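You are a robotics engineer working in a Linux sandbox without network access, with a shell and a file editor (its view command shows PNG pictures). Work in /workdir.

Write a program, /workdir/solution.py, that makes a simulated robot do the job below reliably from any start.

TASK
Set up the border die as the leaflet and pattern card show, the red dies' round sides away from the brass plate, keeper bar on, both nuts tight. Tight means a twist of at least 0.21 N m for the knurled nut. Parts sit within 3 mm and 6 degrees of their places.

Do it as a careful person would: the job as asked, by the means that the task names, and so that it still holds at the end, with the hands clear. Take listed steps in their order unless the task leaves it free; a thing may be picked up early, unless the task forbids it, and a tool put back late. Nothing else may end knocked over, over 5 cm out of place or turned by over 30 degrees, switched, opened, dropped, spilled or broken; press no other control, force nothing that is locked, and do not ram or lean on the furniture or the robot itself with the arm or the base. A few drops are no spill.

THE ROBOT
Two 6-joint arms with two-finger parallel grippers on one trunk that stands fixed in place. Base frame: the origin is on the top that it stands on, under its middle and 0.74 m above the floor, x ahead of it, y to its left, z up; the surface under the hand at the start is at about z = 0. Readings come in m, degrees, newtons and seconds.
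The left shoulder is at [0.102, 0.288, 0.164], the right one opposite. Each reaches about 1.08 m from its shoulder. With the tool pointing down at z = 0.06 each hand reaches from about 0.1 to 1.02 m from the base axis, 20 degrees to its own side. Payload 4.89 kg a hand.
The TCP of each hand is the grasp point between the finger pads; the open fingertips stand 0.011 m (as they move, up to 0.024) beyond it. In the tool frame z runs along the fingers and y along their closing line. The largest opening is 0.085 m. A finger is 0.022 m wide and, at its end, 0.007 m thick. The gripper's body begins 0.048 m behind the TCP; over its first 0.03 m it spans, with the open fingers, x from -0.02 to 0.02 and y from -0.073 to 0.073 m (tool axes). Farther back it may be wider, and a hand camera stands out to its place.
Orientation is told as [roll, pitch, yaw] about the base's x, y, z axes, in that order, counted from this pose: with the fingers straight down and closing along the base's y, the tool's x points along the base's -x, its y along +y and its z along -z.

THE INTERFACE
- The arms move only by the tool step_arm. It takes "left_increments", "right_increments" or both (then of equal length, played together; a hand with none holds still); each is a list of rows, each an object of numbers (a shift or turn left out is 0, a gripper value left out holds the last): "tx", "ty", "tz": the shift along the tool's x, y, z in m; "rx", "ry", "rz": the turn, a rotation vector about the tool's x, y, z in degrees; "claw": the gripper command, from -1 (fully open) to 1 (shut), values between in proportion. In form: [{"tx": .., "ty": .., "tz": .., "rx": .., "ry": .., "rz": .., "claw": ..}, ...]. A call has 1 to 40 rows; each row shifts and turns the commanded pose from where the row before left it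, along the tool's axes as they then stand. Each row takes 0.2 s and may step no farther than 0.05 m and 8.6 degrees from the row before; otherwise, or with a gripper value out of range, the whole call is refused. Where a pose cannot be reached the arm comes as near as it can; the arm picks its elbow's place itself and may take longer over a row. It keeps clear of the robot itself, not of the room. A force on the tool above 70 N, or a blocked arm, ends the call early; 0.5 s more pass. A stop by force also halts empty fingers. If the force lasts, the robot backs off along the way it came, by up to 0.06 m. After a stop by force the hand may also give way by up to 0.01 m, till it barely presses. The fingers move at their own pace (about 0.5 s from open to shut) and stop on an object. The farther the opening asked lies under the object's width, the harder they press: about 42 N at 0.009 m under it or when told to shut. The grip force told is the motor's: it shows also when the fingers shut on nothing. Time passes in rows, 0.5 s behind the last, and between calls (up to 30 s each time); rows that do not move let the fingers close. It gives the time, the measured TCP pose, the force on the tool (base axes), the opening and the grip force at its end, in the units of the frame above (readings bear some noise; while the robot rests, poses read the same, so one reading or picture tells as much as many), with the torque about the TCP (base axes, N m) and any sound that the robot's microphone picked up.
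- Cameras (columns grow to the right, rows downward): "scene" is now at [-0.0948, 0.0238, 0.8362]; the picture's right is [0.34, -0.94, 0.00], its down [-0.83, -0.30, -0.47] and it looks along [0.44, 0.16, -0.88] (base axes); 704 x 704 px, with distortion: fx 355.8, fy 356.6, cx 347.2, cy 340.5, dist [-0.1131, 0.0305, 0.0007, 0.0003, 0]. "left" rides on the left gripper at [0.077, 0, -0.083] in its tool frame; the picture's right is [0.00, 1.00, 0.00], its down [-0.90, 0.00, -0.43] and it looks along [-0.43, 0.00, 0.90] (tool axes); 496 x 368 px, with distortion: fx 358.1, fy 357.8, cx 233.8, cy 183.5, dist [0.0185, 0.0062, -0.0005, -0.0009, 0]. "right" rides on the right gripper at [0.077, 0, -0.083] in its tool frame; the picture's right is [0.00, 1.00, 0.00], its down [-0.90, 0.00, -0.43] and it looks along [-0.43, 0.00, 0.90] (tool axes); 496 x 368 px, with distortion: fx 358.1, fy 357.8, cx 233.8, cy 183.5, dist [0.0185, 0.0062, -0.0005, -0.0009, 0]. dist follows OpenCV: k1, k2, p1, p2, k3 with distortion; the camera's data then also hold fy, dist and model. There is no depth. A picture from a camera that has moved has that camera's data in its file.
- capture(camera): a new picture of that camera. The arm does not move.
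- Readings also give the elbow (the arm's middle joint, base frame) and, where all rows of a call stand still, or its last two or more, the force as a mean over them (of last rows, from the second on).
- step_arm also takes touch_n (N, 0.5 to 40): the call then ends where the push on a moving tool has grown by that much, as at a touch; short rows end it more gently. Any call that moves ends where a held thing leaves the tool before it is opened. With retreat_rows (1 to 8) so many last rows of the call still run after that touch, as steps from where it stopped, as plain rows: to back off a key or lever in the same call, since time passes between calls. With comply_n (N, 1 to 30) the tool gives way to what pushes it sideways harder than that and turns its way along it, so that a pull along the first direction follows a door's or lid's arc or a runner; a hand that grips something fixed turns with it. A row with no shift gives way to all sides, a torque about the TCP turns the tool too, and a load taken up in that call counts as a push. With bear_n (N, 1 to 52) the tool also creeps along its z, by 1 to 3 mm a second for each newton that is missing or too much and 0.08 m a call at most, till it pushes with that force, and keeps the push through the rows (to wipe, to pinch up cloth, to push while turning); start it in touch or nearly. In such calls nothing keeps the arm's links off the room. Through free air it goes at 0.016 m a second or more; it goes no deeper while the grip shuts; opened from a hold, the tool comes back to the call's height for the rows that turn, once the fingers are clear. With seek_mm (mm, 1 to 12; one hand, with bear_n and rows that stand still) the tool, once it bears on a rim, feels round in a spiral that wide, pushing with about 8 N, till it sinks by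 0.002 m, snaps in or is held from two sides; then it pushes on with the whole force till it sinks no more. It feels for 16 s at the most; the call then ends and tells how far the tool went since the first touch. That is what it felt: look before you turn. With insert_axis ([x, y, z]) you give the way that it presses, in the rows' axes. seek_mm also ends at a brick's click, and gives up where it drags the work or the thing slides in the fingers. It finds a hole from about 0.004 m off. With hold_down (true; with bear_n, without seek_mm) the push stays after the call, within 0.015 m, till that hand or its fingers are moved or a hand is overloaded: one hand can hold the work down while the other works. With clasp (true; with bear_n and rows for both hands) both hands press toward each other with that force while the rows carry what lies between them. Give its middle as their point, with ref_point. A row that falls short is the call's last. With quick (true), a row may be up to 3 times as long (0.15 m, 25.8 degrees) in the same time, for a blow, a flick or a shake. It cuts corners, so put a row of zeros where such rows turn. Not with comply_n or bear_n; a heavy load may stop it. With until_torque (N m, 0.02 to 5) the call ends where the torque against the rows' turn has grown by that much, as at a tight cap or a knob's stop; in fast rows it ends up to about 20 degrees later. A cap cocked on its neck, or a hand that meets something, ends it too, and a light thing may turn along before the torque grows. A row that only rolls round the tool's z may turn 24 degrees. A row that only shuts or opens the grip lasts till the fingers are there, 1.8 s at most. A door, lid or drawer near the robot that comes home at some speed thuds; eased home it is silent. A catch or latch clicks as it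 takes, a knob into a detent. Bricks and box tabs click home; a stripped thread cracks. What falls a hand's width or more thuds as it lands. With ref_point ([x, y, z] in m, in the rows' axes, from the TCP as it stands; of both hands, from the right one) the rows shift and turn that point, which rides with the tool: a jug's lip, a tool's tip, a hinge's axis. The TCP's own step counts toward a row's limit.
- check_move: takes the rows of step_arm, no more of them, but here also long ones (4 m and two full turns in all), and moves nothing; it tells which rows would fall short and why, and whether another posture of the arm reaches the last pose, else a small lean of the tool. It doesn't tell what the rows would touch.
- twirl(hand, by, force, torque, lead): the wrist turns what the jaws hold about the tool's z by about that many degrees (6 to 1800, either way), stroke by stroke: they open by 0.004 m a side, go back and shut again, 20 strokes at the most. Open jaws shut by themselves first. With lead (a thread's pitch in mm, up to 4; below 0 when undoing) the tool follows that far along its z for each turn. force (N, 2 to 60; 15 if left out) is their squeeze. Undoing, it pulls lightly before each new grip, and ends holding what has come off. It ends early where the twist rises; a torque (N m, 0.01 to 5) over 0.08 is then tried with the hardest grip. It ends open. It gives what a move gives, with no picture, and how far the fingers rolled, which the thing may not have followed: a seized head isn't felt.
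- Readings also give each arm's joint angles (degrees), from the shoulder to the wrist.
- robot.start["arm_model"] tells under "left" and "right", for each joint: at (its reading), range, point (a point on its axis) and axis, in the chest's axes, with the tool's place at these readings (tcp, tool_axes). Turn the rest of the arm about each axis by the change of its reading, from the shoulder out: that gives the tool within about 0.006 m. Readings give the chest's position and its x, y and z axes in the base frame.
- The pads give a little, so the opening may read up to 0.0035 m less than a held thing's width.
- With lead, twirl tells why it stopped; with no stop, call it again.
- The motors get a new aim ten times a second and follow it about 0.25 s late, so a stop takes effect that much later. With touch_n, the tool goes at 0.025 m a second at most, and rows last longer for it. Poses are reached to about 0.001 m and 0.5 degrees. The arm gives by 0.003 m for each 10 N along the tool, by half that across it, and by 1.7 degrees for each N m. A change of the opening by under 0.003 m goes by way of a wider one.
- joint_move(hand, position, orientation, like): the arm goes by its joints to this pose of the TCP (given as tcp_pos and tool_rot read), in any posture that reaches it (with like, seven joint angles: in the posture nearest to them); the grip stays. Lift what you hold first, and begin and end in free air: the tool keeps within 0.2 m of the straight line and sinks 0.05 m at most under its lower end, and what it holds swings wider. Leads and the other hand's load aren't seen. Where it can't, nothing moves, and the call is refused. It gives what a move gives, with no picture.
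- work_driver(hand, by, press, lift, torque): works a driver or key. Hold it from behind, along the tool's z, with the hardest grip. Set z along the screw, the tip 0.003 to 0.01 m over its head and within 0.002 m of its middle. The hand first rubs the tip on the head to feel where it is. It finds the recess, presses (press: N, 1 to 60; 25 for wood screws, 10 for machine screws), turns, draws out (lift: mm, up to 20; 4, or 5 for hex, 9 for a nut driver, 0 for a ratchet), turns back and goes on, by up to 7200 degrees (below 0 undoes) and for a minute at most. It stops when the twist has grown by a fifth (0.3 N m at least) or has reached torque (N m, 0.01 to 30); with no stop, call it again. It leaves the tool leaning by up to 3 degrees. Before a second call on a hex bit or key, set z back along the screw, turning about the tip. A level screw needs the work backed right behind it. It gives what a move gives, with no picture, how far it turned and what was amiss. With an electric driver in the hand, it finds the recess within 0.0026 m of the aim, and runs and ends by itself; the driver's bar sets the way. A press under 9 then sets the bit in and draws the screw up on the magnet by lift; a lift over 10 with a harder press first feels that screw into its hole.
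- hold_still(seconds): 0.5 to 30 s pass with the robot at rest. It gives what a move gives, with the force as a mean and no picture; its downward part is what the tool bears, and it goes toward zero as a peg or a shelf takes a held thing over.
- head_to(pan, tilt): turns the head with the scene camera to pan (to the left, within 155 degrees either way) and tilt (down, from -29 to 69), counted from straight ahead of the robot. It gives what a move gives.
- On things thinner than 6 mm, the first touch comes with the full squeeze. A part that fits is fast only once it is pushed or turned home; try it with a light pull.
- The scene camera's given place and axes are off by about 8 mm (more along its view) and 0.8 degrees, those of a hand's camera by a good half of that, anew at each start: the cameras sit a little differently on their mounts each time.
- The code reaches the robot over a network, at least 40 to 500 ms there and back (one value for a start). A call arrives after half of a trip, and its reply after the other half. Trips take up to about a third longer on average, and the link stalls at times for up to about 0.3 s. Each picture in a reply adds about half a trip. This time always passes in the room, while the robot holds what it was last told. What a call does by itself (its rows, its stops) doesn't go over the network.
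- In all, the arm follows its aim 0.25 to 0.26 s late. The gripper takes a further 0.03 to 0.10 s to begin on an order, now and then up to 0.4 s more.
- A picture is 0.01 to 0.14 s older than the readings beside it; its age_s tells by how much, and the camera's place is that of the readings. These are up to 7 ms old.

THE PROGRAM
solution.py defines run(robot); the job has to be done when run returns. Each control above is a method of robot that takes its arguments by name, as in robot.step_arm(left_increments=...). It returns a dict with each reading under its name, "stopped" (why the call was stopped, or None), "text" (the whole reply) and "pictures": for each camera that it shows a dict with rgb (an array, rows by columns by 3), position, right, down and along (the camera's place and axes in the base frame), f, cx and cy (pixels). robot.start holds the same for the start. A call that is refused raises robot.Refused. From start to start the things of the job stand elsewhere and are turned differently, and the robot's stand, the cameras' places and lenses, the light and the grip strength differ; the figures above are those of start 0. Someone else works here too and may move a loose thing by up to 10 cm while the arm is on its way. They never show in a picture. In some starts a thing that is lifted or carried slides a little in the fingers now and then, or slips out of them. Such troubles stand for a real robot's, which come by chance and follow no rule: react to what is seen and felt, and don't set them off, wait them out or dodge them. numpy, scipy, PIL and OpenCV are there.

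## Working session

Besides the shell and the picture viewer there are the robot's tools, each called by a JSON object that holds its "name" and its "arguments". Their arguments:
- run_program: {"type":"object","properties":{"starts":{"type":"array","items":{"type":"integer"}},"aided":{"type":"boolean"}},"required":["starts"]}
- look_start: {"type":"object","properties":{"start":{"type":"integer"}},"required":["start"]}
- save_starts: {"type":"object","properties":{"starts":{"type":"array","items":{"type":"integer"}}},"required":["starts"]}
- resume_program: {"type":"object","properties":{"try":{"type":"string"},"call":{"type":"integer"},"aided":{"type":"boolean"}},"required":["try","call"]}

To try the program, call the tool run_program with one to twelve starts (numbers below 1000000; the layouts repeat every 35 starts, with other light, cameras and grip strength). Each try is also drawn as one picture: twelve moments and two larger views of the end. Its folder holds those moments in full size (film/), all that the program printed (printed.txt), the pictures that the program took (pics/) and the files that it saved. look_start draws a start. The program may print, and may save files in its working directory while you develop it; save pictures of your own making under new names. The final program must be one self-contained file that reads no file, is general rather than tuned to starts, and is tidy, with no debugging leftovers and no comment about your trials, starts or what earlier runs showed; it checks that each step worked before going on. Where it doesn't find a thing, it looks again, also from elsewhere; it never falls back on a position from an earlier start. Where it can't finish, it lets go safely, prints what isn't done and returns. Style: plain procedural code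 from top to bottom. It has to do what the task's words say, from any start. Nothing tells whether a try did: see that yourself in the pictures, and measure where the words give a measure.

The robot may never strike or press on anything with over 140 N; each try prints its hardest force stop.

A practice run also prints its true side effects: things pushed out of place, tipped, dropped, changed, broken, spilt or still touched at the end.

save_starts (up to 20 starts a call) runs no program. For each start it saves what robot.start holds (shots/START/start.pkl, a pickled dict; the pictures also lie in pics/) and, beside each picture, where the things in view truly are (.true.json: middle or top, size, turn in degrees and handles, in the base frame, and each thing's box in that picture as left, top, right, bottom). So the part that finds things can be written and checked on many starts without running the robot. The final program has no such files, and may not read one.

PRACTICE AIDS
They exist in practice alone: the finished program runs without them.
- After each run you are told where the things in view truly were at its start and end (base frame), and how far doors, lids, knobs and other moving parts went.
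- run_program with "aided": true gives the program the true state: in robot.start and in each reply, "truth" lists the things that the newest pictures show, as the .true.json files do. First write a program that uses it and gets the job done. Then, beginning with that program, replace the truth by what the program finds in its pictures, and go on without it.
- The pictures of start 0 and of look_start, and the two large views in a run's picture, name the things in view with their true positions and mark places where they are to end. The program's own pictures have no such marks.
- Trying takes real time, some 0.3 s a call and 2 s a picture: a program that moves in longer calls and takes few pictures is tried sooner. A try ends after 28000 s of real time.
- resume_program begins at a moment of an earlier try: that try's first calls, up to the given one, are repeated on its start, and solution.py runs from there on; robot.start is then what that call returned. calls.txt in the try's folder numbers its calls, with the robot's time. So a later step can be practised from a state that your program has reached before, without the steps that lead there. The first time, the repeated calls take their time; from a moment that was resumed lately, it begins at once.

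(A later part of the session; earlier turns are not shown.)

```bash
cd /workdir; cat > dist.py <<'E'
import json,glob,numpy as np,cv2,pickle
img=np.full((900,1500,3),255,np.uint8)
def px(x,y): return (int(750-y*1000),int(800-x*1000))
col={'red':(0,0,255),'yel':(0,200,220),'blu':(255,0,0),'gre':(0,160,0),'whi':(150,150,150),'knu':(0,120,255)}
for s in list(range(38))+[70,71]:
    T=json.load(open(f'shots/{s}/pics/000_scene.true.json'))['things']
    d=pickle.load(open(f'shots/{s}/start.pkl','rb'))
    names=[t['name'] for t in T]
    out=[]
    for t in T:
        n=t['name'];c=t['centre']
        if n[:3] in col: cv2.circle(img,px(*c[:2]),5,col[n[:3]],-1)
        else:
            a=np.radians(t['yaw']);u=np.array([np.cos(a),np.sin(a)]);v=np.array([-u[1],u[0]])
            L,W=t['size'][:2]
            P=[px(*(np.array(c[:2])+i*u*L/2+j*v*W/2)) for i,j in((1,1),(1,-1),(-1,-1),(-1,1))]
            cv2.polylines(img,[np.array(P)],True,(0,0,0) if n=='keeper bar' else (200,0,200),1)
            out.append((n[:6],c,t['yaw'],t['tilt']))
    sm=[np.array(t['centre'][:2]) for t in T if t['name'][:3] in col]
    dm=min(np.linalg.norm(a-b) for i,a in enumerate(sm) for b in sm[:i])
    print(s,len(T),set(t['tilt'] for t in T),set(tuple(t['foot_top_z']) for t in T if 'die' in t['name'][-3:]),round(dm,3),out,d['left_tcp_pos'],d['right_tcp_pos'])
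for x in np.arange(0,0.8,0.1): cv2.line(img,px(x,-.7),px(x,.7),(220,220,220)); cv2.putText(img,'%.1f'%x,px(x,.7),0,.5,(0,0,0))
for y in np.arange(-.7,0.71,0.1): cv2.line(img,px(0,y),px(.8,y),(220,220,220)); cv2.putText(img,'%.1f'%y,px(-.03,y),0,.5,(0,0,0))
for sg in(1,-1): cv2.circle(img,px(.06,sg*.42),75,(0,0,0),2)
cv2.imwrite('v/a.png',img)
E
python3 dist.py | sed 's/die le/leaf/; s/patter/card/'| cut -c1-260
```

```text
0 15 {0} {(0.0, 0.05)} 0.042 [('keeper', [0.185, 0.259, 0.005], 91.0, 0), ('leaf', [0.584, 0.248, 0.133], -80.0, 0), ('card', [0.495, -0.268, 0.05], -97.0, 0)] [0.5329, 0.4297, 0.2846] [0.4746, 0.009, 0.2706]
1 15 {0} {(0.0, 0.05)} 0.053 [('keeper', [0.461, -0.05, 0.005], -84.0, 0), ('leaf', [0.634, 0.05, 0.133], -88.0, 0), ('card', [0.48, -0.475, 0.05], -100.0, 0)] [0.6054, 0.1843, 0.3234] [0.5539, -0.2516, 0.3124]
2 12 {0} {(0.0, 0.05)} 0.077 [('keeper', [0.197, 0.034, 0.005], -91.0, 0), ('leaf', [0.601, 0.143, 0.133], -96.0, 0)] [0.5078, 0.5581, 0.3596] [0.474, -0.0283, 0.2965]
3 15 {0} {(0.0, 0.05)} 0.046 [('keeper', [0.225, -0.074, 0.005], -87.0, 0), ('leaf', [0.612, -0.067, 0.133], -86.0, 0)] [0.518, 0.2159, 0.3663] [0.5348, -0.17, 0.3579]
4 13 {0} {(0.0, 0.05)} 0.064 [('keeper', [0.224, -0.043, 0.005], -93.0, 0), ('leaf', [0.631, 0.033, 0.133], -88.0, 0)] [0.4489, 0.4651, 0.2891] [0.561, -0.0155, 0.3289]
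5 14 {0} {(0.0, 0.05)} 0.06 [('keeper', [0.19, -0.228, 0.005], -86.0, 0), ('leaf', [0.599, 0.012, 0.133], -93.0, 0), ('card', [0.611, -0.509, 0.05], -86.0, 0)] [0.5591, 0.0461, 0.3565] [0.4601, -0.4113, 0.366]
6 15 {0} {(0.0, 0.05)} 0.055 [('keeper', [0.235, 0.1, 0.005], -90.0, 0), ('leaf', [0.64, 0.099, 0.133], -95.0, 0)] [0.4543, 0.4601, 0.3665] [0.3876, 0.0211, 0.3266]
7 12 {0} {(0.0, 0.05)} 0.067 [('keeper', [0.222, -0.239, 0.005], -89.0, 0), ('card', [0.632, -0.601, 0.05], -65.0, 0), ('leaf', [0.631, -0.199, 0.133], -79.0, 0)] [0.5606, 0.0198, 0.3647] [0.46, -0.4855, 0.3227]
8 13 {0} {(0.0, 0.05)} 0.056 [('keeper', [0.24, 0.142, 0.005], -99.0, 0), ('leaf', [0.639, 0.045, 0.133], -98.0, 0)] [0.4886, 0.4593, 0.3635] [0.5606, -0.0251, 0.3316]
9 14 {0} {(0.0, 0.05)} 0.059 [('keeper', [0.214, -0.158, 0.005], -102.0, 0), ('leaf', [0.641, -0.114, 0.133], -95.0, 0), ('card', [0.581, -0.531, 0.05], -108.0, 0)] [0.5267, 0.1936, 0.3703] [0.4957, -0.2626, 0.3665]
10 15 {0} {(0.0, 0.05)} 0.051 [('keeper', [0.19, -0.079, 0.005], -79.0, 0), ('leaf', [0.633, -0.119, 0.133], -101.0, 0), ('card', [0.531, -0.558, 0.05], -75.0, 0)] [0.5502, 0.1098, 0.3413] [0.5042, -0.3613, 0.3523]
11 13 {0} {(0.0, 0.05)} 0.074 [('keeper', [0.21, -0.019, 0.005], -88.0, 0), ('card', [0.602, -0.497, 0.05], -78.0, 0), ('leaf', [0.638, 0.003, 0.133], -98.0, 0)] [0.5913, 0.2904, 0.3356] [0.6534, -0.282, 0.2722]
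12 13 {0} {(0.0, 0.05)} 0.058 [('keeper', [0.218, -0.031, 0.005], -92.0, 0), ('leaf', [0.62, 0.044, 0.133], -95.0, 0), ('card', [0.541, -0.402, 0.05], -76.0, 0)] [0.6089, 0.4203, 0.2943] [0.541, -0.1491, 0.2678]
13 15 {0} {(0.0, 0.05)} 0.069 [('keeper', [0.254, 0.005, 0.005], -91.0, 0), ('leaf', [0.632, 0.111, 0.133], -99.0, 0), ('card', [0.583, -0.41, 0.05], -72.0, 0)] [0.5254, 0.2851, 0.278] [0.5428, -0.1419, 0.2854]
14 15 {0} {(0.0, 0.05)} 0.062 [('keeper', [0.185, -0.05, 0.005], -90.0, 0), ('leaf', [0.597, 0.011, 0.133], -90.0, 0), ('card', [0.529, -0.465, 0.05], -96.0, 0)] [0.5449, 0.1334, 0.3172] [0.5425, -0.2955, 0.2771]
15 15 {0} {(0.0, 0.05)} 0.083 [('keeper', [0.403, -0.074, 0.005], -91.0, 0), ('leaf', [0.633, 0.035, 0.133], -86.0, 0), ('card', [0.651, -0.404, 0.05], -76.0, 0)] [0.6047, 0.3413, 0.3201] [0.5505, -0.1078, 0.2846]
16 15 {0} {(0.0, 0.05)} 0.046 [('keeper', [0.199, 0.071, 0.005], -96.0, 0), ('leaf', [0.619, 0.146, 0.133], -95.0, 0), ('card', [0.651, -0.307, 0.05], -65.0, 0)] [0.4236, 0.5004, 0.2656] [0.5576, -0.0626, 0.2636]
17 13 {0} {(0.0, 0.05)} 0.07 [('keeper', [0.161, 0.047, 0.005], 64.0, 0), ('leaf', [0.627, 0.091, 0.133], -94.0, 0)] [0.5503, 0.589, 0.3055] [0.3865, 0.0368, 0.3538]
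18 15 {0} {(0.0, 0.05)} 0.051 [('keeper', [0.221, -0.019, 0.005], -85.0, 0), ('leaf', [0.607, -0.047, 0.133], -97.0, 0), ('card', [0.587, -0.481, 0.05], -74.0, 0)] [0.6514, 0.3798, 0.2642] [0.5232, -0.2027, 0.3164]
19 16 {0} {(0.0, 0.05)} 0.05 [('keeper', [0.204, 0.101, 0.005], 95.0, 0), ('leaf', [0.62, 0.011, 0.133], -85.0, 0), ('card', [0.557, -0.399, 0.05], -114.0, 0)] [0.4806, 0.3989, 0.3594] [0.5559, -0.076, 0.3121]
20 14 {0} {(0.0, 0.05)} 0.064 [('keeper', [0.246, 0.084, 0.005], -90.0, 0), ('leaf', [0.618, 0.103, 0.133], -98.0, 0), ('card', [0.632, -0.36, 0.05], -82.0, 0)] [0.5548, 0.3806, 0.2947] [0.5471, -0.1236, 0.346]
21 14 {0} {(0.0, 0.05)} 0.048 [('keeper', [0.244, -0.114, 0.005], -85.0, 0), ('leaf', [0.629, -0.153, 0.133], -100.0, 0), ('card', [0.618, -0.61, 0.05], -66.0, 0)] [0.5598, 0.0372, 0.3506] [0.3319, -0.7311, 0.283]
22 14 {0} {(0.0, 0.05)} 0.04 [('keeper', [0.159, -0.176, 0.005], 115.0, 0), ('leaf', [0.567, -0.006, 0.133], -84.0, 0), ('card', [0.581, -0.51, 0.05], -115.0, 0)] [0.5529, 0.0945, 0.261] [0.5655, -0.3534, 0.34]
23 15 {0} {(0.0, 0.05)} 0.049 [('keeper', [0.162, -0.111, 0.005], -59.0, 0), ('leaf', [0.647, 0.009, 0.133], -91.0, 0), ('card', [0.633, -0.459, 0.05], -109.0, 0)] [0.5432, 0.1404, 0.3133] [0.5325, -0.439, 0.3495]
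24 15 {0} {(0.0, 0.05)} 0.045 [('keeper', [0.249, 0.115, 0.005], -88.0, 0), ('leaf', [0.602, 0.182, 0.133], -76.0, 0)] [0.366, 0.5063, 0.3407] [0.3867, 0.0368, 0.3065]
25 11 {0} {(0.0, 0.05)} 0.086 [('keeper', [0.148, 0.048, 0.005], 110.0, 0), ('leaf', [0.613, 0.177, 0.133], -85.0, 0)] [0.469, 0.5821, 0.2996] [0.3853, 0.051, 0.3433]
26 14 {0} {(0.0, 0.05)} 0.062 [('keeper', [0.245, 0.188, 0.005], -93.0, 0), ('leaf', [0.623, 0.044, 0.133], -94.0, 0)] [0.5564, 0.5616, 0.2926] [0.474, 0.0296, 0.2655]
27 14 {0} {(0.0, 0.05)} 0.069 [('keeper', [0.107, 0.077, 0.005], -93.0, 0), ('leaf', [0.456, 0.161, 0.133], -81.0, 0)] [0.4788, 0.4832, 0.292] [0.4746, -0.0093, 0.2746]
28 16 {0} {(0.0, 0.05)} 0.052 [('keeper', [0.17, 0.082, 0.005], -106.0, 0), ('leaf', [0.622, 0.006, 0.133], -94.0, 0), ('card', [0.63, -0.424, 0.05], -79.0, 0)] [0.5176, 0.2169, 0.3062] [0.5426, -0.1433, 0.3421]
29 15 {0} {(0.0, 0.05)} 0.06 [('keeper', [0.248, -0.075, 0.005], -86.0, 0), ('leaf', [0.611, -0.016, 0.133], -74.0, 0), ('card', [0.613, -0.5, 0.05], -69.0, 0)] [0.5465, 0.2434, 0.2719] [0.5346, -0.2638, 0.2615]
30 14 {0} {(0.0, 0.05)} 0.042 [('keeper', [0.225, -0.216, 0.005], -95.0, 0), ('leaf', [0.628, -0.183, 0.133], -80.0, 0), ('card', [0.587, -0.596, 0.05], -100.0, 0)] [0.5595, 0.0435, 0.2897] [0.4645, -0.434, 0.2864]
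31 16 {0} {(0.0, 0.05)} 0.041 [('keeper', [0.237, -0.089, 0.005], -90.0, 0), ('leaf', [0.642, 0.025, 0.133], -87.0, 0), ('card', [0.578, -0.444, 0.05], -85.0, 0)] [0.5141, 0.2248, 0.2955] [0.5965, -0.2001, 0.2785]
32 14 {0} {(0.0, 0.05)} 0.062 [('keeper', [0.209, 0.102, 0.005], -79.0, 0), ('leaf', [0.611, 0.111, 0.133], -89.0, 0), ('card', [0.563, -0.289, 0.05], -90.0, 0)] [0.4956, 0.4879, 0.2979] [0.5607, -0.0286, 0.3328]
33 13 {0} {(0.0, 0.05)} 0.057 [('keeper', [0.22, -0.278, 0.005], -84.0, 0), ('leaf', [0.629, -0.155, 0.133], -87.0, 0), ('card', [0.527, -0.664, 0.05], -84.0, 0)] [0.3834, -0.0623, 0.3035] [0.4833, -0.5052, 0.3552]
34 16 {0} {(0.0, 0.05)} 0.041 [('keeper', [0.198, -0.078, 0.005], -91.0, 0), ('card', [0.504, -0.489, 0.05], -85.0, 0), ('leaf', [0.61, 0.065, 0.133], -96.0, 0)] [0.5373, 0.1613, 0.3449] [0.5968, -0.3615, 0.2622]
35 14 {0} {(0.0, 0.05)} 0.042 [('keeper', [0.185, 0.259, 0.005], 91.0, 0), ('leaf', [0.584, 0.248, 0.133], -80.0, 0), ('card', [0.495, -0.268, 0.05], -97.0, 0)] [0.5178, 0.5117, 0.3073] [0.5543, -0.0865, 0.3533]
36 14 {0} {(0.0, 0.05)} 0.053 [('keeper', [0.461, -0.05, 0.005], -84.0, 0), ('leaf', [0.634, 0.05, 0.133], -88.0, 0), ('card', [0.48, -0.475, 0.05], -100.0, 0)] [0.5499, 0.1108, 0.326] [0.6427, -0.4195, 0.2815]
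37 13 {0} {(0.0, 0.05)} 0.077 [('keeper', [0.197, 0.034, 0.005], -91.0, 0), ('leaf', [0.601, 0.143, 0.133], -96.0, 0), ('card', [0.633, -0.365, 0.05], -70.0, 0)] [0.5273, 0.5185, 0.2755] [0.5597, -0.0414, 0.2787]
70 14 {0} {(0.0, 0.05)} 0.042 [('keeper', [0.185, 0.259, 0.005], 91.0, 0), ('leaf', [0.584, 0.248, 0.133], -80.0, 0), ('card', [0.495, -0.268, 0.05], -97.0, 0)] [0.4666, 0.4698, 0.274] [0.5976, -0.0601, 0.284]
71 16 {0} {(0.0, 0.05)} 0.053 [('keeper', [0.461, -0.05, 0.005], -84.0, 0), ('leaf', [0.634, 0.05, 0.133], -88.0, 0), ('card', [0.48, -0.475, 0.05], -100.0, 0)] [0.5311, 0.181, 0.2609] [0.4978, -0.2588, 0.3566]
```

View /workdir/v/a.png

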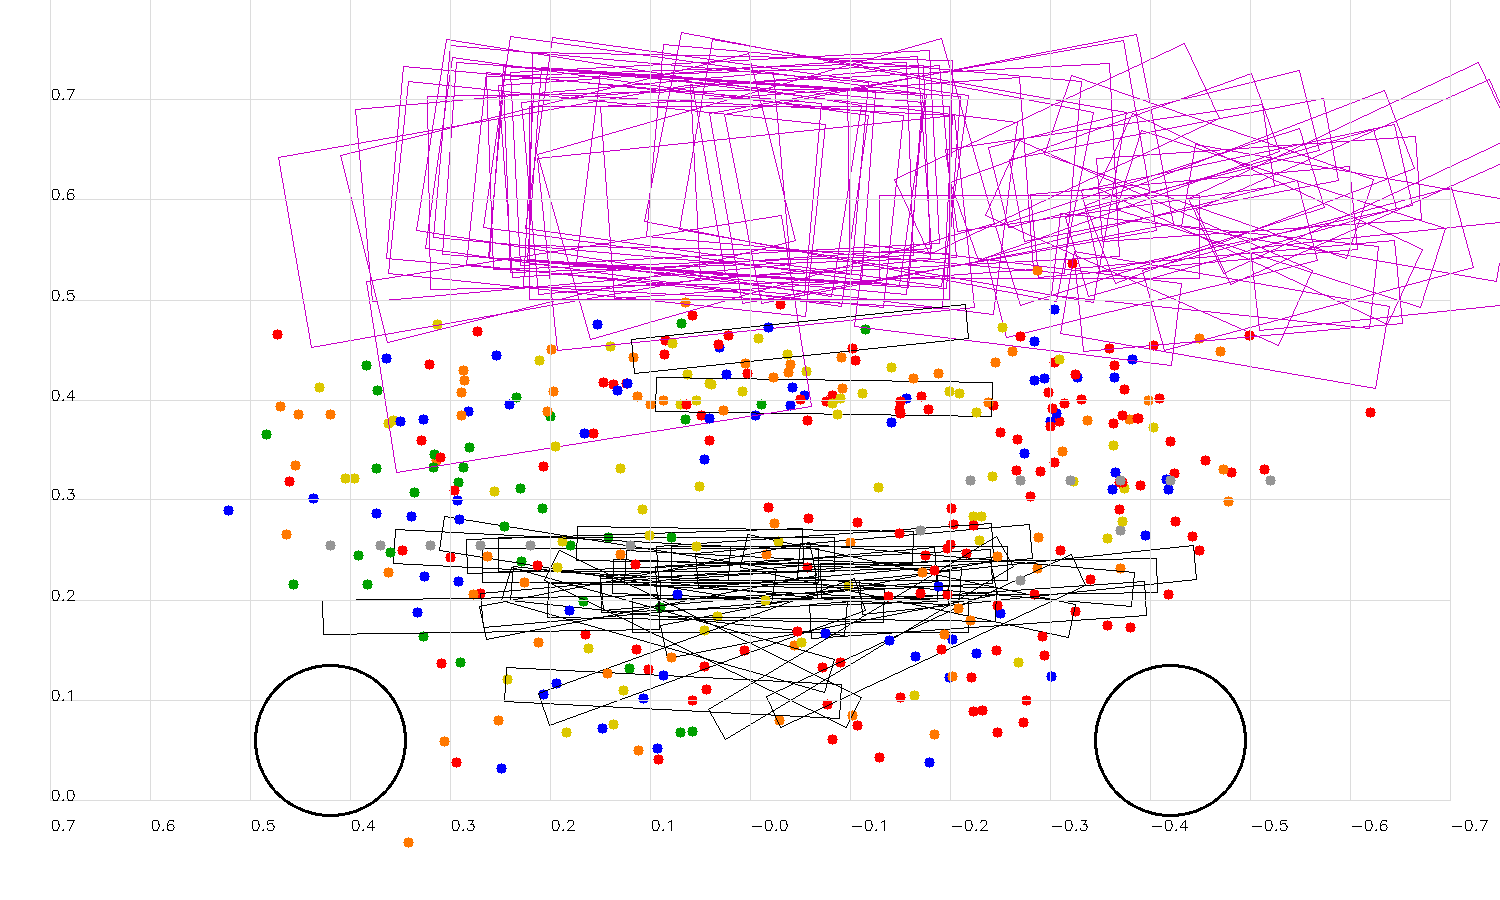

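```bash
cd /workdir; cat > lib0.py <<'E'
import numpy as np, cv2, pickle, json
from scipy.spatial.transform import Rotation as Rot
R0=np.diag([-1.,1,-1])
def rot(rpy): return Rot.from_euler('xyz',rpy,degrees=True).as_matrix()@R0
def pose(r,h): return np.array(r[h+'_tcp_pos']),rot(r[h+'_tool_rot'])
def rows(p0,A,p1,B,step=0.045,ang=8.0,claw=None):
    rv=Rot.from_matrix(A.T@B).as_rotvec()
    n=max(1,int(np.ceil(max(np.linalg.norm(p1-p0)/step,np.degrees(np.linalg.norm(rv))/ang))))
    out=[]
    for i in range(n):
        Ri=A@Rot.from_rotvec(rv*i/n).as_matrix()
        t=Ri.T@(p1-p0)/n; w=np.degrees(rv)/n
        d=dict(tx=t[0],ty=t[1],tz=t[2],rx=w[0],ry=w[1],rz=w[2])
        if claw is not None: d['claw']=claw
        out.append({k:float(v) for k,v in d.items()})
    return out
class S: r=None
def go(robot,h,p,rpy,step=0.045,claw=None,**kw):
    p0,A=pose(S.r,h)
    rs=rows(p0,A,np.array(p,float),rot(rpy),step=step,claw=claw)
    for i in range(0,len(rs),40):
        S.r=robot.step_arm(**{h+'_increments':rs[i:i+40]},**kw)
    print(h,np.round(p,4),rpy,'->',S.r[h+'_tcp_pos'],S.r[h+'_tool_rot'],S.r['stopped'],S.r['time'],S.r[h+'_joint angles'],S.r[h+'_ft_force'],S.r[h+'_grip_width'],list(S.r['pictures']))
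    return S.r
def snap(robot,c,name):
    r=robot.capture(camera=c)
    pickle.dump(r,open(name+'.pkl','wb'))
    return r
E
cat lib0.py > solution.py; cat >> solution.py <<'E'
def run(robot):
    S.r=robot.start
    print(robot.start['truth'])
    print([a for a in dir(robot) if not a.startswith('_')])
    r=go(robot,'left',[0.35,0.35,0.33],[0,0,0]); print(r['text'])
    go(robot,'right',[0.35,-0.03,0.30],[0,0,0])
    r=snap(robot,'right','a0'); print(r['text']); print(r.keys())
    go(robot,'right',[0.28,-0.03,0.15],[0,0,0]); snap(robot,'right','a1')
    go(robot,'right',[0.30,-0.03,0.085],[0,0,0]); snap(robot,'right','a2')
    go(robot,'right',[0.32,-0.15,0.085],[0,0,0]); snap(robot,'right','a3')
    go(robot,'right',[0.34,-0.15,0.085],[0,0,-90]); snap(robot,'right','a4')
    go(robot,'right',[0.33,-0.29,0.085],[0,0,0]); snap(robot,'right','a5')
    go(robot,'right',[0.27,-0.425,0.085],[0,0,0]); snap(robot,'right','a6')
    go(robot,'right',[0.15,-0.246,0.085],[0,0,0]); snap(robot,'right','a7')
    go(robot,'right',[0.22,-0.172,0.05],[0,0,0]); snap(robot,'right','a8')
    go(robot,'right',[0.22,-0.172,0.15],[0,0,0])
    go(robot,'right',[0.40,-0.05,0.20],[0,-40,0]); snap(robot,'right','a9')
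    go(robot,'right',[0.40,0.05,0.20],[0,-40,0]); snap(robot,'right','a10')
    go(robot,'right',[0.40,0.13,0.20],[0,-40,0]); snap(robot,'right','a11')
    print(robot.check_move(right_increments=[dict(tx=0.3,ty=-0.5)]))
E
```

```text
(no output)
```

{"name": "run_program", "arguments": {"starts": [1], "aided": true}}

```text
start 1: the program ran to its end; ended at 20 s after 27 calls; force stops 0; side effects: none; picture: runs/004_start1/film.png
truly, at the start (base frame, m): red scale die middle [0.396, 0.064, 0.025], turned -57.0 degrees; yellow dot die middle [0.473, -0.252, 0.025], turned -148.0 degrees; red scale die middle [0.169, -0.047, 0.025], turned -114.0 degrees; blue ring die middle [0.206, 0.073, 0.025], turned -8.0 degrees; green star die middle [0.068, 0.07, 0.025], turned -56.0 degrees; blue ring die middle [0.347, -0.274, 0.025], turned -144.0 degrees; red scale die middle [0.15, -0.246, 0.025], turned 163.0 degrees; yellow dot die middle [0.11, 0.127, 0.025], turned 28.0 degrees; red scale die middle [0.279, -0.425, 0.025], turned 151.0 degrees; keeper bar middle [0.461, -0.05, 0.005], turned -84.0 degrees; knurled nut middle [0.409, 0.197, 0.007], turned 113.0 degrees; knurled nut middle [0.228, -0.172, 0.007], turned -139.0 degrees; die leaflet middle [0.634, 0.05, 0.133], turned -88.0 degrees; pattern card middle [0.48, -0.475, 0.05], turned -100.0 degrees; white line die middle [0.32, -0.32, 0.025], turned -96.0 degrees
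truly, at the end (base frame, m): red scale die middle [0.396, 0.064, 0.025], turned -57.0 degrees; yellow dot die middle [0.473, -0.252, 0.025], turned -148.0 degrees; red scale die middle [0.169, -0.047, 0.025], turned -114.0 degrees; blue ring die middle [0.206, 0.073, 0.025], turned -8.0 degrees; green star die middle [0.068, 0.07, 0.025], turned -56.0 degrees; blue ring die middle [0.347, -0.274, 0.025], turned -144.0 degrees; red scale die middle [0.15, -0.246, 0.025], turned 163.0 degrees; yellow dot die middle [0.11, 0.127, 0.025], turned 28.0 degrees; red scale die middle [0.279, -0.425, 0.025], turned 151.0 degrees; keeper bar middle [0.461, -0.05, 0.005], turned -84.0 degrees; knurled nut middle [0.409, 0.197, 0.007], turned 113.0 degrees; knurled nut middle [0.228, -0.172, 0.007], turned -139.0 degrees; white line die middle [0.32, -0.32, 0.025], turned -96.0 degrees; pattern card middle [0.48, -0.475, 0.05], turned -100.0 degrees; white line die middle [0.255, 0.32, 0.025], turned 7.0 degrees
0851 []
{'stopped': None, 'text': "right hand would fall short: row 1 (row 1: the arm would meet the robot's body; short by 0.582 m and 0.0 degrees; another posture of the arm reaches the last pose)", 'right hand would fall short': "row 1 (row 1: the arm would meet the robot's body; short by 0.582 m and 0.0 degrees; another posture of the arm reaches the last pose)", 'truth': [{'name': 'red scale die', 'centre': [0.396, 0.064, 0.025], 'size': [0.02, 0.02, 0.05], 'yaw': -57.0, 'tilt': 0, 'foot_top_z': [0.0, 0.05]}, {'name': 'yellow dot die', 'centre': [0.473, -0.252, 0.025], 'size': [0.02, 0.02, 0.05], 'yaw': -148.0, 'tilt': 0, 'foot_top_z': [0.0, 0.05]}, {'name': 'red scale die', 'centre': [0.169, -0.047, 0.025], 'size': [0.02, 0.02, 0.05], 'yaw': -114.0, 'tilt': 0, 'foot_top_z':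 [0.0, 0.05]}, {'name': 'blue ring die', 'centre': [0.206, 0.073, 0.025], 'size': [0.02, 0.02, 0.05], 'yaw': -8.0, 'tilt': 0, 'foot_top_z': [0.0, 0.05]}, {'name': 'green star die', 'centre': [0.068, 0.07, 0.025], 'size': [0.02, 0.02, 0.05], 'yaw': -56.0, 'tilt': 0, 'foot_top_z': [0.0, 0.05]}, {'name': 'blue ring die', 'centre': [0.347, -0.274, 0.025], 'size': [0.02, 0.02, 0.05], 'yaw': -144.0, 'tilt': 0, 'foot_top_z': [0.0, 0.05]}, {'name': 'red scale die', 'centre': [0.15, -0.246, 0.025], 'size': [0.02, 0.02, 0.05], 'yaw': 163.0, 'tilt': 0, 'foot_top_z': [0.0, 0.05]}, {'name': 'yellow dot die', 'centre': [0.11, 0.127, 0.025], 'size': [0.02, 0.02, 0.05], 'yaw': 28.0, 'tilt': 0, 'foot_top_z': [0.0, 0.05]}, {'name': 'red scale die', 'centre': [0.279, -0.425, 0.025], 'size': [0.02, 0.02, 0.05], 'yaw': 151.0, 'tilt': 0, 'foot_top_z': [0.0, 0.05]}, {'name': 'keeper bar', 'centre': [0.461, -0.05, 0.005], 'size': [0.336, 0.034, 0.01], 'yaw': -84.0, 'tilt': 0, 'foot_top_z': [0.0, 0.01]}, {'name': 'knurled nut', 'centre': [0.409, 0.197, 0.007], 'size': [0.03, 0.03, 0.013], 'yaw': 113.0, 'tilt': 0, 'foot_top_z': [0.0, 0.013]}, {'name': 'knurled nut', 'centre': [0.228, -0.172, 0.007], 'size': [0.03, 0.03, 0.013], 'yaw': -139.0, 'tilt': 0, 'foot_top_z': [0.0, 0.013]}, {'name': 'white line die', 'centre': [0.32, -0.32, 0.025], 'size': [0.02, 0.02, 0.05], 'yaw': -96.0, 'tilt': 0, 'foot_top_z': [0.0, 0.05]}, {'name': 'pattern card', 'centre': [0.48, -0.475, 0.05], 'size': [0.32, 0.083, 0.1], 'yaw': -100.0, 'tilt': 0, 'foot_top_z': [0.0, 0.1]}, {'name': 'white line die', 'centre': [0.255, 0.32, 0.025], 'size': [0.02, 0.02, 0.05], 'yaw': 7.0, 'tilt': 0, 'foot_top_z': [0.0, 0.05]}], 'pictures': {}}
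```

```bash
cd /workdir; ls runs/004_start1 runs/004_start1/pics | head -80; cut -c1-400 runs/004_start1/printed.txt | head -90; cat runs/004_start1/calls.txt | cut -c1-200 | head -8
```

```text
runs/004_start1:
a0.pkl
a1.pkl
a10.pkl
a11.pkl
a2.pkl
a3.pkl
a4.pkl
a5.pkl
a6.pkl
a7.pkl
a8.pkl
a9.pkl
calls.txt
film
film.png
pics
printed.txt
solution.py

runs/004_start1/pics:
000_left.json
000_left.png
000_right.json
000_right.png
000_scene.json
000_scene.png
003_right.json
003_right.png
006_right.json
006_right.png
008_right.json
008_right.png
010_right.json
010_right.png
013_right.json
013_right.png
015_right.json
015_right.png
017_right.json
017_right.png
020_right.json
020_right.png
022_right.json
022_right.png
025_right.json
025_right.png
027_right.json
027_right.png
029_right.json
029_right.png
[{'name': 'red scale die', 'centre': [0.396, 0.064, 0.025], 'size': [0.02, 0.02, 0.05], 'yaw': -57.0, 'tilt': 0, 'foot_top_z': [0.0, 0.05]}, {'name': 'yellow dot die', 'centre': [0.473, -0.252, 0.025], 'size': [0.02, 0.02, 0.05], 'yaw': -148.0, 'tilt': 0, 'foot_top_z': [0.0, 0.05]}, {'name': 'red scale die', 'centre': [0.169, -0.047, 0.025], 'size': [0.02, 0.02, 0.05], 'yaw': -114.0, 'tilt': 0, 'f
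['Refused', 'start']
left [0.35 0.35 0.33] [0, 0, 0] -> [0.3475, 0.3514, 0.3286] [-0.2, -0.3, 0.0] None 2.0 [-13.8, -32.3, 0.0, 115.5, 83.4, 89.7, -13.8] [-0.1, 0.3, 0.0] 0.0852 []
time: 2.0
left_tcp_pos: [0.3475, 0.3514, 0.3286]
left_tool_rot: [-0.2, -0.3, 0.0]
left_ft_force: [-0.1, 0.3, 0.0]
left_moment: [0.02, 0.01, -0.02]
left_grip_width: 0.0852
left_finger_force: 0.1
left_joint angles: [-13.8, -32.3, 0.0, 115.5, 83.4, 89.7, -13.8]
left_elbow: [-0.1611, 0.3592, 0.5233]
right_tcp_pos: [0.5538, -0.2514, 0.3123]
right_tool_rot: [0.0, 0.0, 0.0]
right_ft_force: [-0.5, 0.1, 0.1]
right_moment: [0.0, 0.0, -0.01]
right_grip_width: 0.0851
right_finger_force: 0.1
right_joint angles: [3.9, 1.8, 0.0, 93.2, 95.0, 90.0, 3.9]
right_elbow: [0.0723, -0.4123, 0.5859]
left joints allow a turn about the tool's z of: [160.0, -180.0]
chest position: [0.0, -0.0001, 0.1642]
chest axes: [[1.0, 0.0, 0.0], [0.0, 1.0, 0.0], [0.0, 0.0, 1.0]]
head pan, tilt: [-15.0, 65.7]
right [ 0.35 -0.03  0.3 ] [0, 0, 0] -> [0.3518, -0.0295, 0.3027] [-0.1, -0.1, 0.0] None 4.1 [37.3, -2.8, 0.0, 99.2, 96.4, 90.1, 37.3] [-0.2, 0.2, 0.1] 0.0851 []
taken
dict_keys(['stopped', 'text', 'taken', 'truth', 'pictures'])
right [ 0.28 -0.03  0.15] [0, 0, 0] -> [0.2773, -0.034, 0.1484] [-0.1, 0.0, 0.0] None 5.5 [43.0, -2.1, 0.0, 122.5, 120.3, 90.1, 43.1] [-0.7, 0.1, -0.3] 0.0851 []
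right [ 0.3   -0.03   0.085] [0, 0, 0] -> [0.2989, -0.0282, 0.0844] [-0.1, 0.2, 0.0] None 6.5 [41.6, 6.2, 0.0, 125.3, 131.3, 90.0, 41.6] [0.2, -0.2, -1.0] 0.0851 []
right [ 0.32  -0.15   0.085] [0, 0, 0] -> [0.3207, -0.1475, 0.0837] [0.5, 0.0, 0.0] None 7.8 [25.1, -5.5, 0.0, 137.4, 132.1, 89.5, 25.1] [-0.1, -0.2, 0.2] 0.0851 []
right [ 0.34  -0.15   0.085] [0, 0, -90] -> [0.3399, -0.1507, 0.0851] [0.0, 0.1, -89.9] None 10.8 [23.6, -3.8, 0.0, 135.5, 131.7, 89.9, 113.5] [0.5, 0.5, -0.3] 0.0851 []
right [ 0.33  -0.29   0.085] [0, 0, 0] -> [0.3315, -0.2899, 0.0865] [-0.1, 0.0, 0.0] None 13.9 [-0.7, -19.8, 0.0, 146.7, 126.9, 90.1, -0.7] [-0.2, -0.3, 0.1] 0.0851 []
right [ 0.27  -0.425  0.085] [0, 0, 0] -> [0.2686, -0.4249, 0.084] [0.1, -0.2, -0.1] None 15.3 [-41.6, -47.3, 0.0, 156.1, 109.0, 89.8, -41.4] [1.3, -0.1, 0.3] 0.0851 []
right [ 0.15  -0.246  0.085] [0, 0, 0] -> [0.2599, -0.4126, 0.0841] [-0.2, 0.0, -0.1] None 16.2 [-39.7, -50.6, 0.0, 156.6, 106.2, 90.2, -39.5] [0.1, 1.1, 0.6] 0.0851 []
right [ 0.22  -0.172  0.05 ] [0, 0, 0] -> [0.26, -0.4127, 0.0841] [-0.2, 0.0, -0.1] None 17.0 [-39.7, -50.5, 0.0, 156.6, 106.2, 90.1, -39.6] [-0.4, -0.8, -0.2] 0.0851 []
right [ 0.22  -0.172  0.15 ] [0, 0, 0] -> [0.26, -0.4127, 0.0841] [-0.2, 0.0, -0.1] None 17.9 [-39.7, -50.5, 0.0, 156.6, 106.2, 90.1, -39.6] [-0.6, -0.2, 0.1] 0.0851 []
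right [ 0.4  -0.05  0.2 ] [0, -40, 0] -> [0.2603, -0.412, 0.0841] [-0.2, 0.0, -0.1] None 18.6 [-39.4, -50.4, 0.0, 156.6, 106.3, 90.1, -39.2] [-0.4, 1.3, -0.5] 0.0851 []
right [0.4  0.05 0.2 ] [0, -40, 0] -> [0.2603, -0.412, 0.0841] [-0.2, 0.0, -0.2] None 19.4 [-39.4, -50.4, 0.0, 156.6, 106.3, 90.1, -39.2] [-0.1, 0.5, 0.0] 0.0851 []
right [0.4  0.13 0.2 ] [0, -40, 0] -> [0.2603, -0.412, 0.0841] [-0.2, 0.0, -0.2] None 20.3 [-39.4, -50.4, 0.0, 156.6, 106.3, 90.1, -39.2] [-0.1, 0.3, 0.0] 0.0851 []
{'stopped': None, 'text': "right hand would fall short: row 1 (row 1: the arm would meet the robot's body; short by 0.582 m and 0.0 degrees; another posture of the arm reaches the last pose)", 'right hand would fall short': "row 1 (row 1: the arm would meet the robot's body; short by 0.582 m and 0.0 degrees; another posture of the arm reaches the last pose)", 'truth': [{'name': 'red scale die', 'c
1 2.0 s step_arm
2 4.1 s step_arm
3 4.1 s capture
4 5.5 s step_arm
5 5.6 s capture
6 6.5 s step_arm
7 6.6 s capture
8 7.8 s step_arm
```

View /workdir/runs/004_start1/film.png

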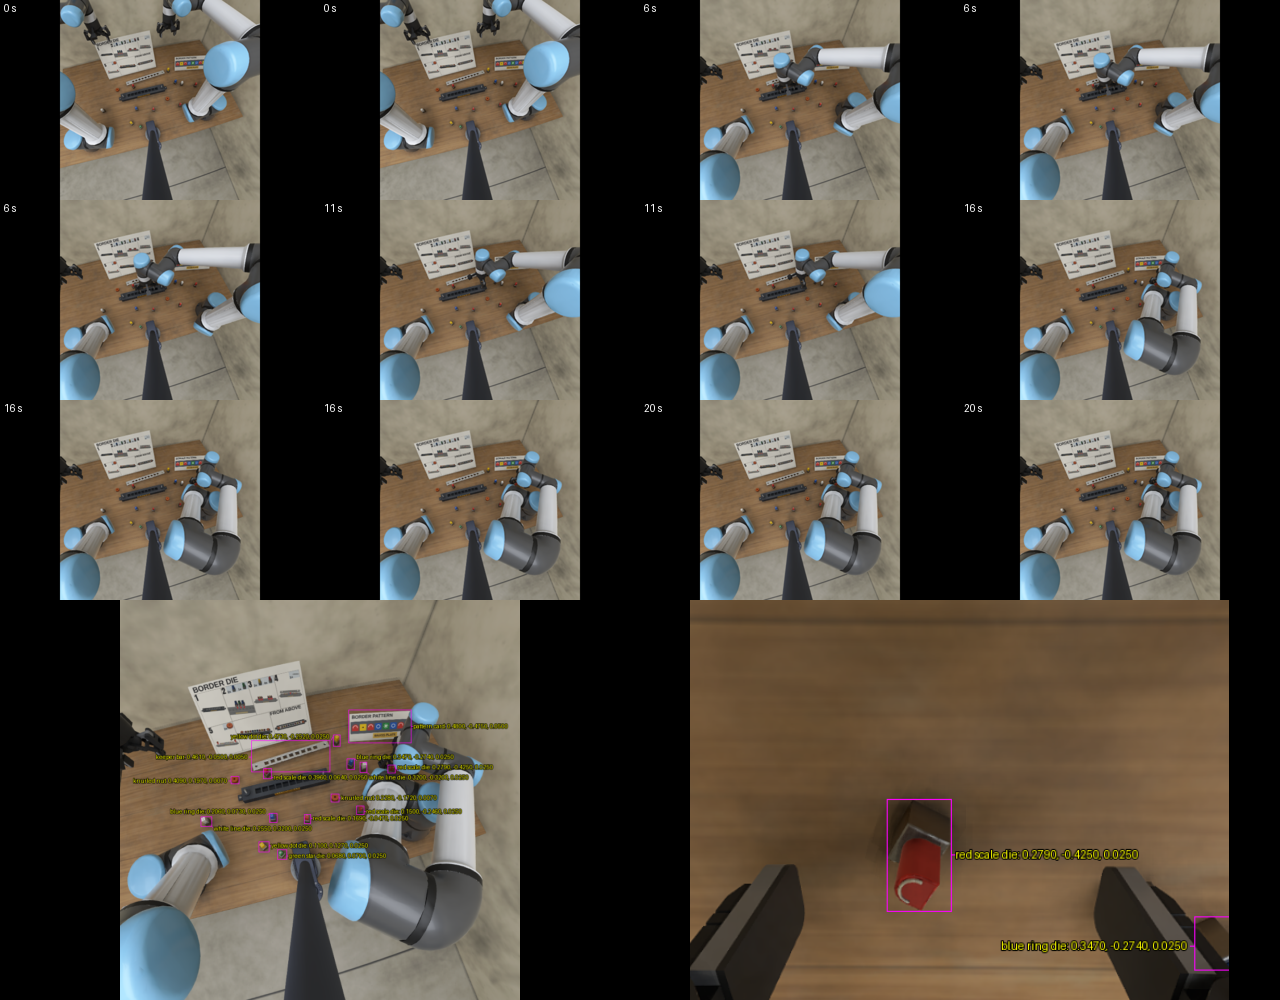

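```bash
cd /workdir; cat > mm.py <<'E'
import sys,cv2,numpy as np
# usage: mm.py out scale cols files...
out,sc,cols=sys.argv[1],float(sys.argv[2]),int(sys.argv[3])
ims=[]
for f in sys.argv[4:]:
    im=cv2.resize(cv2.imread(f),None,fx=sc,fy=sc,interpolation=cv2.INTER_CUBIC if sc>1 else cv2.INTER_AREA)
    cv2.putText(im,f.split('/')[-1],(3,14),0,.5,(0,255,255),1); ims.append(im)
H=max(i.shape[0] for i in ims);W=max(i.shape[1] for i in ims)
ims=[cv2.copyMakeBorder(i,0,H-i.shape[0],0,W-i.shape[1],0) for i in ims]
while len(ims)%cols: ims.append(np.zeros_like(ims[0]))
cv2.imwrite(out,np.vstack([np.hstack(ims[i:i+cols]) for i in range(0,len(ims),cols)]))
E
P=runs/004_start1/pics; python3 mm.py v/a.png 1.5 2 $P/003_right.png $P/006_right.png $P/008_right.png $P/010_right.png $P/013_right.png $P/015_right.png; cat $P/008_right.json
```

```text
{"position": [0.2228, -0.0278, 0.1668], "right": [0.0012, 1.0, -0.0021], "down": [0.9035, -0.0001, 0.4286], "along": [0.4286, -0.0025, -0.9035], "f": 358.1, "cx": 233.8, "cy": 183.5, "fy": 357.8, "dist": [0.0185, 0.0062, -0.0005, -0.0009, 0], "model": "radial", "age_s": 0.022}
```

View /workdir/v/a.png

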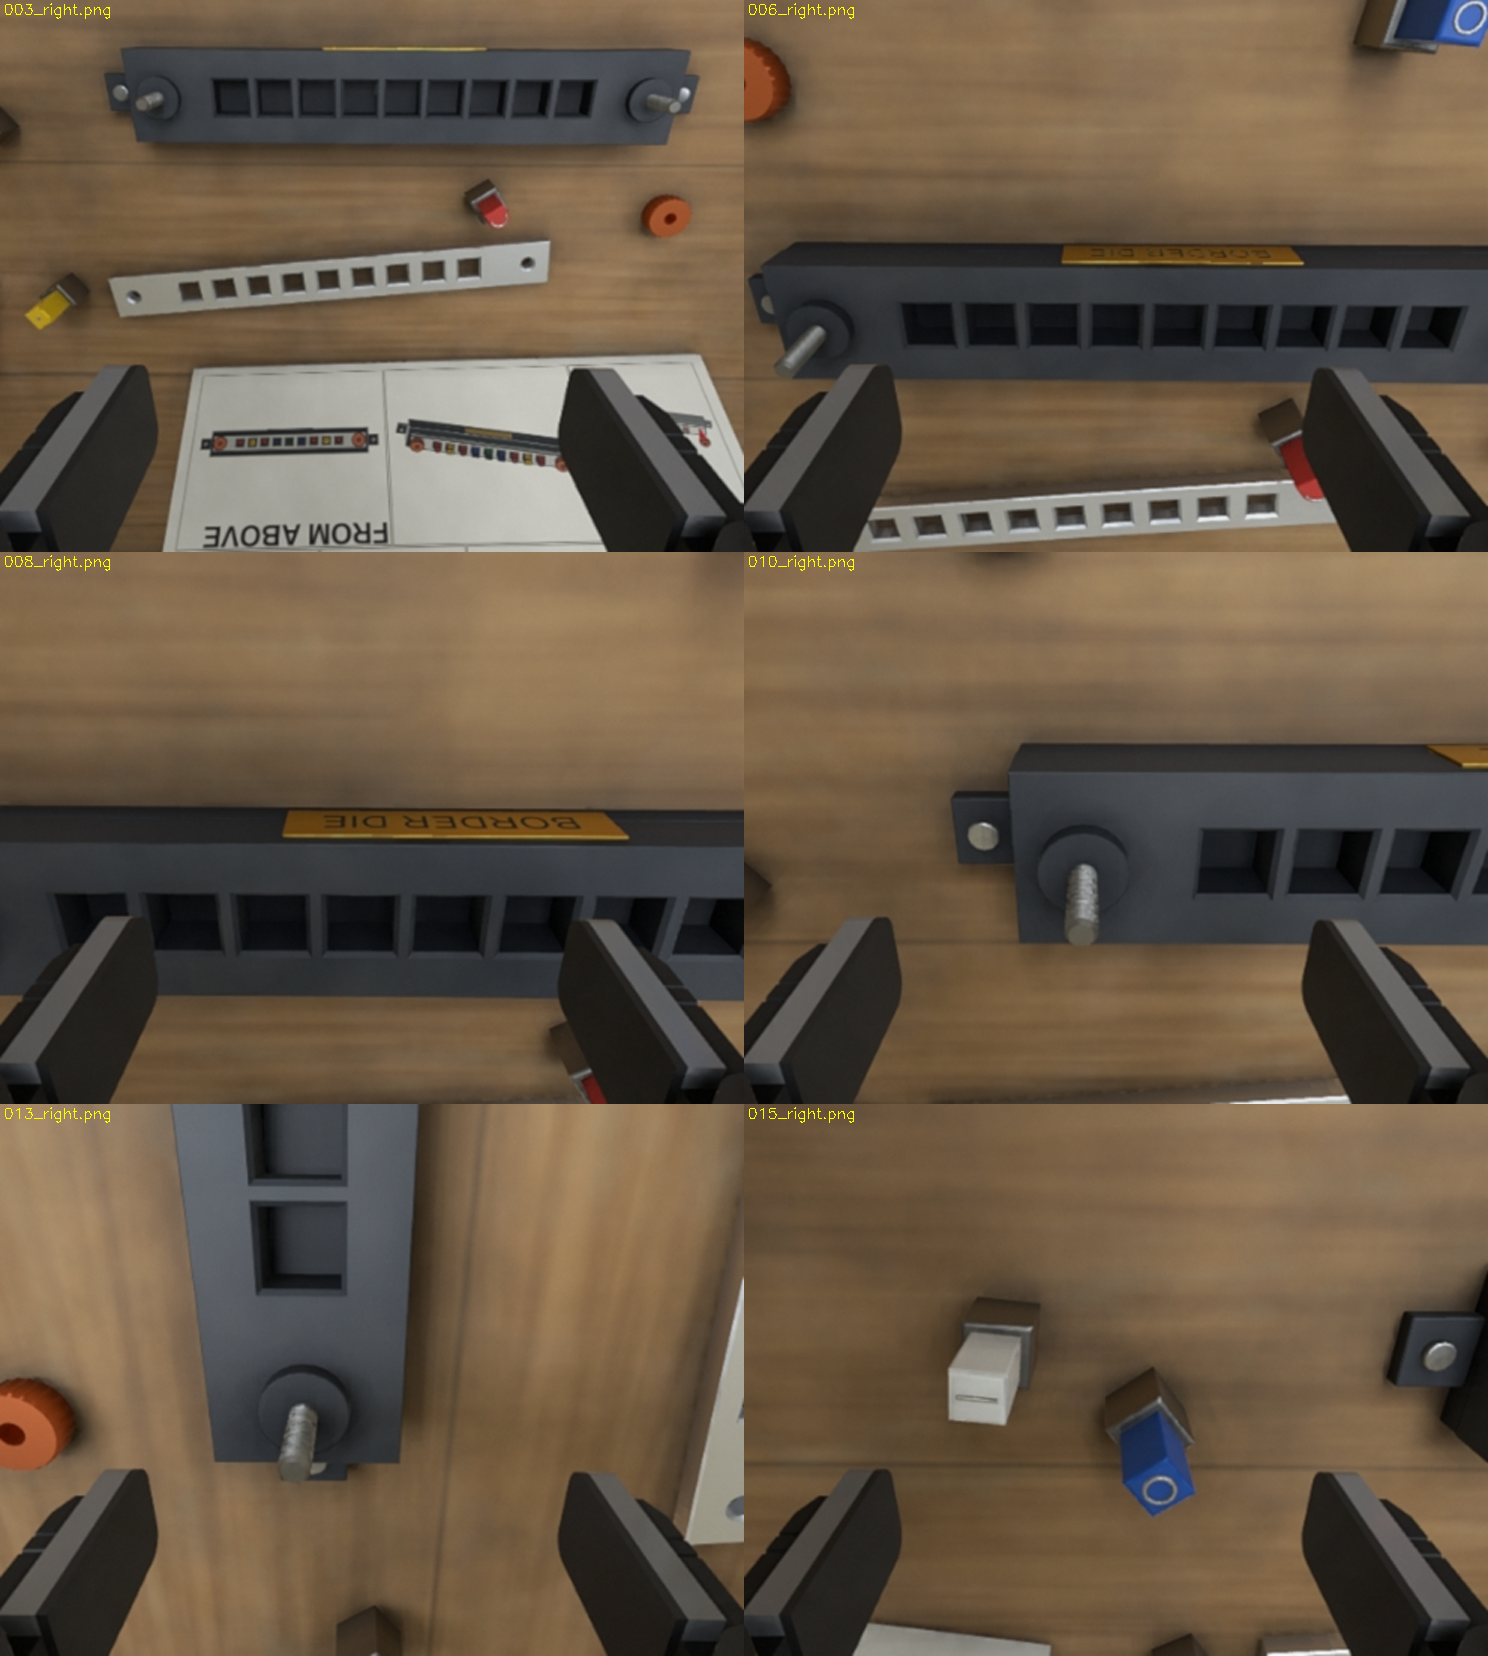

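```bash
cd /workdir; cat > lib0.py <<'E'
import numpy as np, cv2, pickle, json
from scipy.spatial.transform import Rotation as Rot
R0=np.diag([-1.,1,-1])
def rot(rpy): return Rot.from_euler('xyz',rpy,degrees=True).as_matrix()@R0
def view(yaw,tilt): return Rot.from_euler('YZ',[0,0]).as_matrix()@rot([0,tilt,yaw])
def pose(r,h): return np.array(r[h+'_tcp_pos']),rot(r[h+'_tool_rot'])
def rows(p0,A,p1,B,step=0.045,ang=8.0,claw=None):
    rv=Rot.from_matrix(A.T@B).as_rotvec()
    n=max(1,int(np.ceil(max(np.linalg.norm(p1-p0)/step,np.degrees(np.linalg.norm(rv))/ang))))
    out=[]
    for i in range(n):
        Ri=A@Rot.from_rotvec(rv*i/n).as_matrix()
        t=Ri.T@(p1-p0)/n; w=np.degrees(rv)/n
        d=dict(tx=t[0],ty=t[1],tz=t[2],rx=w[0],ry=w[1],rz=w[2])
        if claw is not None: d['claw']=claw
        out.append({k:float(v) for k,v in d.items()})
    return out
class S: r=None; cmd={}; n=0
def init(robot):
    S.r=robot.start
    for h in('left','right'): S.cmd[h]=pose(S.r,h)
def go(robot,h,p,rpy,step=0.045,claw=None,settle=2,**kw):
    p0,A=S.cmd[h]
    p=np.array(p,float)
    rs=rows(p0,A,p,rot(rpy),step=step,claw=claw)+[{}]*settle
    for i in range(0,len(rs),40):
        S.r=robot.step_arm(**{h+'_increments':rs[i:i+40]},**kw)
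    S.cmd[h]=(p,rot(rpy))
    q,Q=pose(S.r,h)
    if S.r['stopped'] or np.linalg.norm(q-p)>0.01: S.cmd[h]=(q,Q); print(S.r['text'])
    print(h,np.round(p,4),rpy,'-> err',np.round((q-p)*1000,1),S.r[h+'_tool_rot'],S.r['stopped'],S.r['time'],S.r[h+'_joint angles'],S.r[h+'_ft_force'],S.r[h+'_grip_width'])
    return S.r
def snap(robot,c,name=None):
    r=robot.capture(camera=c)
    pickle.dump(dict(pic=r['pictures'][c],r={k:v for k,v in S.r.items() if k!='pictures'},cam=c),open('s%02d.pkl'%S.n,'wb')); S.n+=1
    return r
def aim(robot,h,t,yaw,tilt,d,**kw):
    R=rot([0,tilt,yaw]); a=R@np.array([-.43,0,.903])
    go(robot,h,np.array(t)-a*d-R@np.array([.077,0,-.083]),[0,tilt,yaw],**kw); snap(robot,h)
E
cat lib0.py > solution.py; cat >> solution.py <<'E'
def run(robot):
    init(robot)
    go(robot,'left',[0.4,0.45,0.33],[0,0,0])
    h='right'
    go(robot,h,[0.35,-0.03,0.33],[0,0,0])
    for i in range(3):
        S.r=robot.step_arm(right_increments=[{}]); print(S.r['right_tcp_pos'],S.r['right_tool_rot'],S.r['time'])
    c=[0.32,-0.0,0.03]
    aim(robot,h,c,0,25,0.32)
    aim(robot,h,c,0,-10,0.30)
    aim(robot,h,c,-60,0,0.30)
    aim(robot,h,c,-90,0,0.25)
    aim(robot,h,c,0,0,0.2)
    aim(robot,h,c,90,0,0.25)
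    aim(robot,h,c,150,0,0.3)
    s=[0.32,-0.15,0.04]
    aim(robot,h,s,90,0,0.2)
    aim(robot,h,s,0,25,0.16)
    aim(robot,h,s,0,-30,0.17)
    aim(robot,h,[0.32,-0.05,0.03],0,25,0.15)
    d=[0.396,0.064,0.03]
    aim(robot,h,d,0,25,0.15)
    aim(robot,h,d,30,-30,0.16)
    aim(robot,h,[0.45,0.07,0.01],0,10,0.15)
    aim(robot,h,[0.409,0.197,0.007],0,25,0.14)
    aim(robot,h,[0.409,0.197,0.007],30,-25,0.16)
    aim(robot,h,[0.42,0.1,0.007],0,0,0.25)
    aim(robot,h,[0.60,0.155,0.17],0,-35,0.24)
    aim(robot,h,[0.60,0.0,0.17],0,-35,0.24)
    aim(robot,h,[0.60,-0.1,0.17],0,-35,0.24)
    aim(robot,h,[0.56,-0.08,0.08],0,-30,0.24)
    aim(robot,h,[0.56,0.1,0.08],0,-30,0.24)
    go(robot,h,[0.42,-0.05,0.2],[0,0,0])
    aim(robot,h,[0.473,-0.252,0.03],0,20,0.15)
    aim(robot,h,[0.473,-0.252,0.03],-30,-30,0.16)
    go(robot,h,[0.42,-0.25,0.2],[0,0,0])
E
```

```text
(no output)
```

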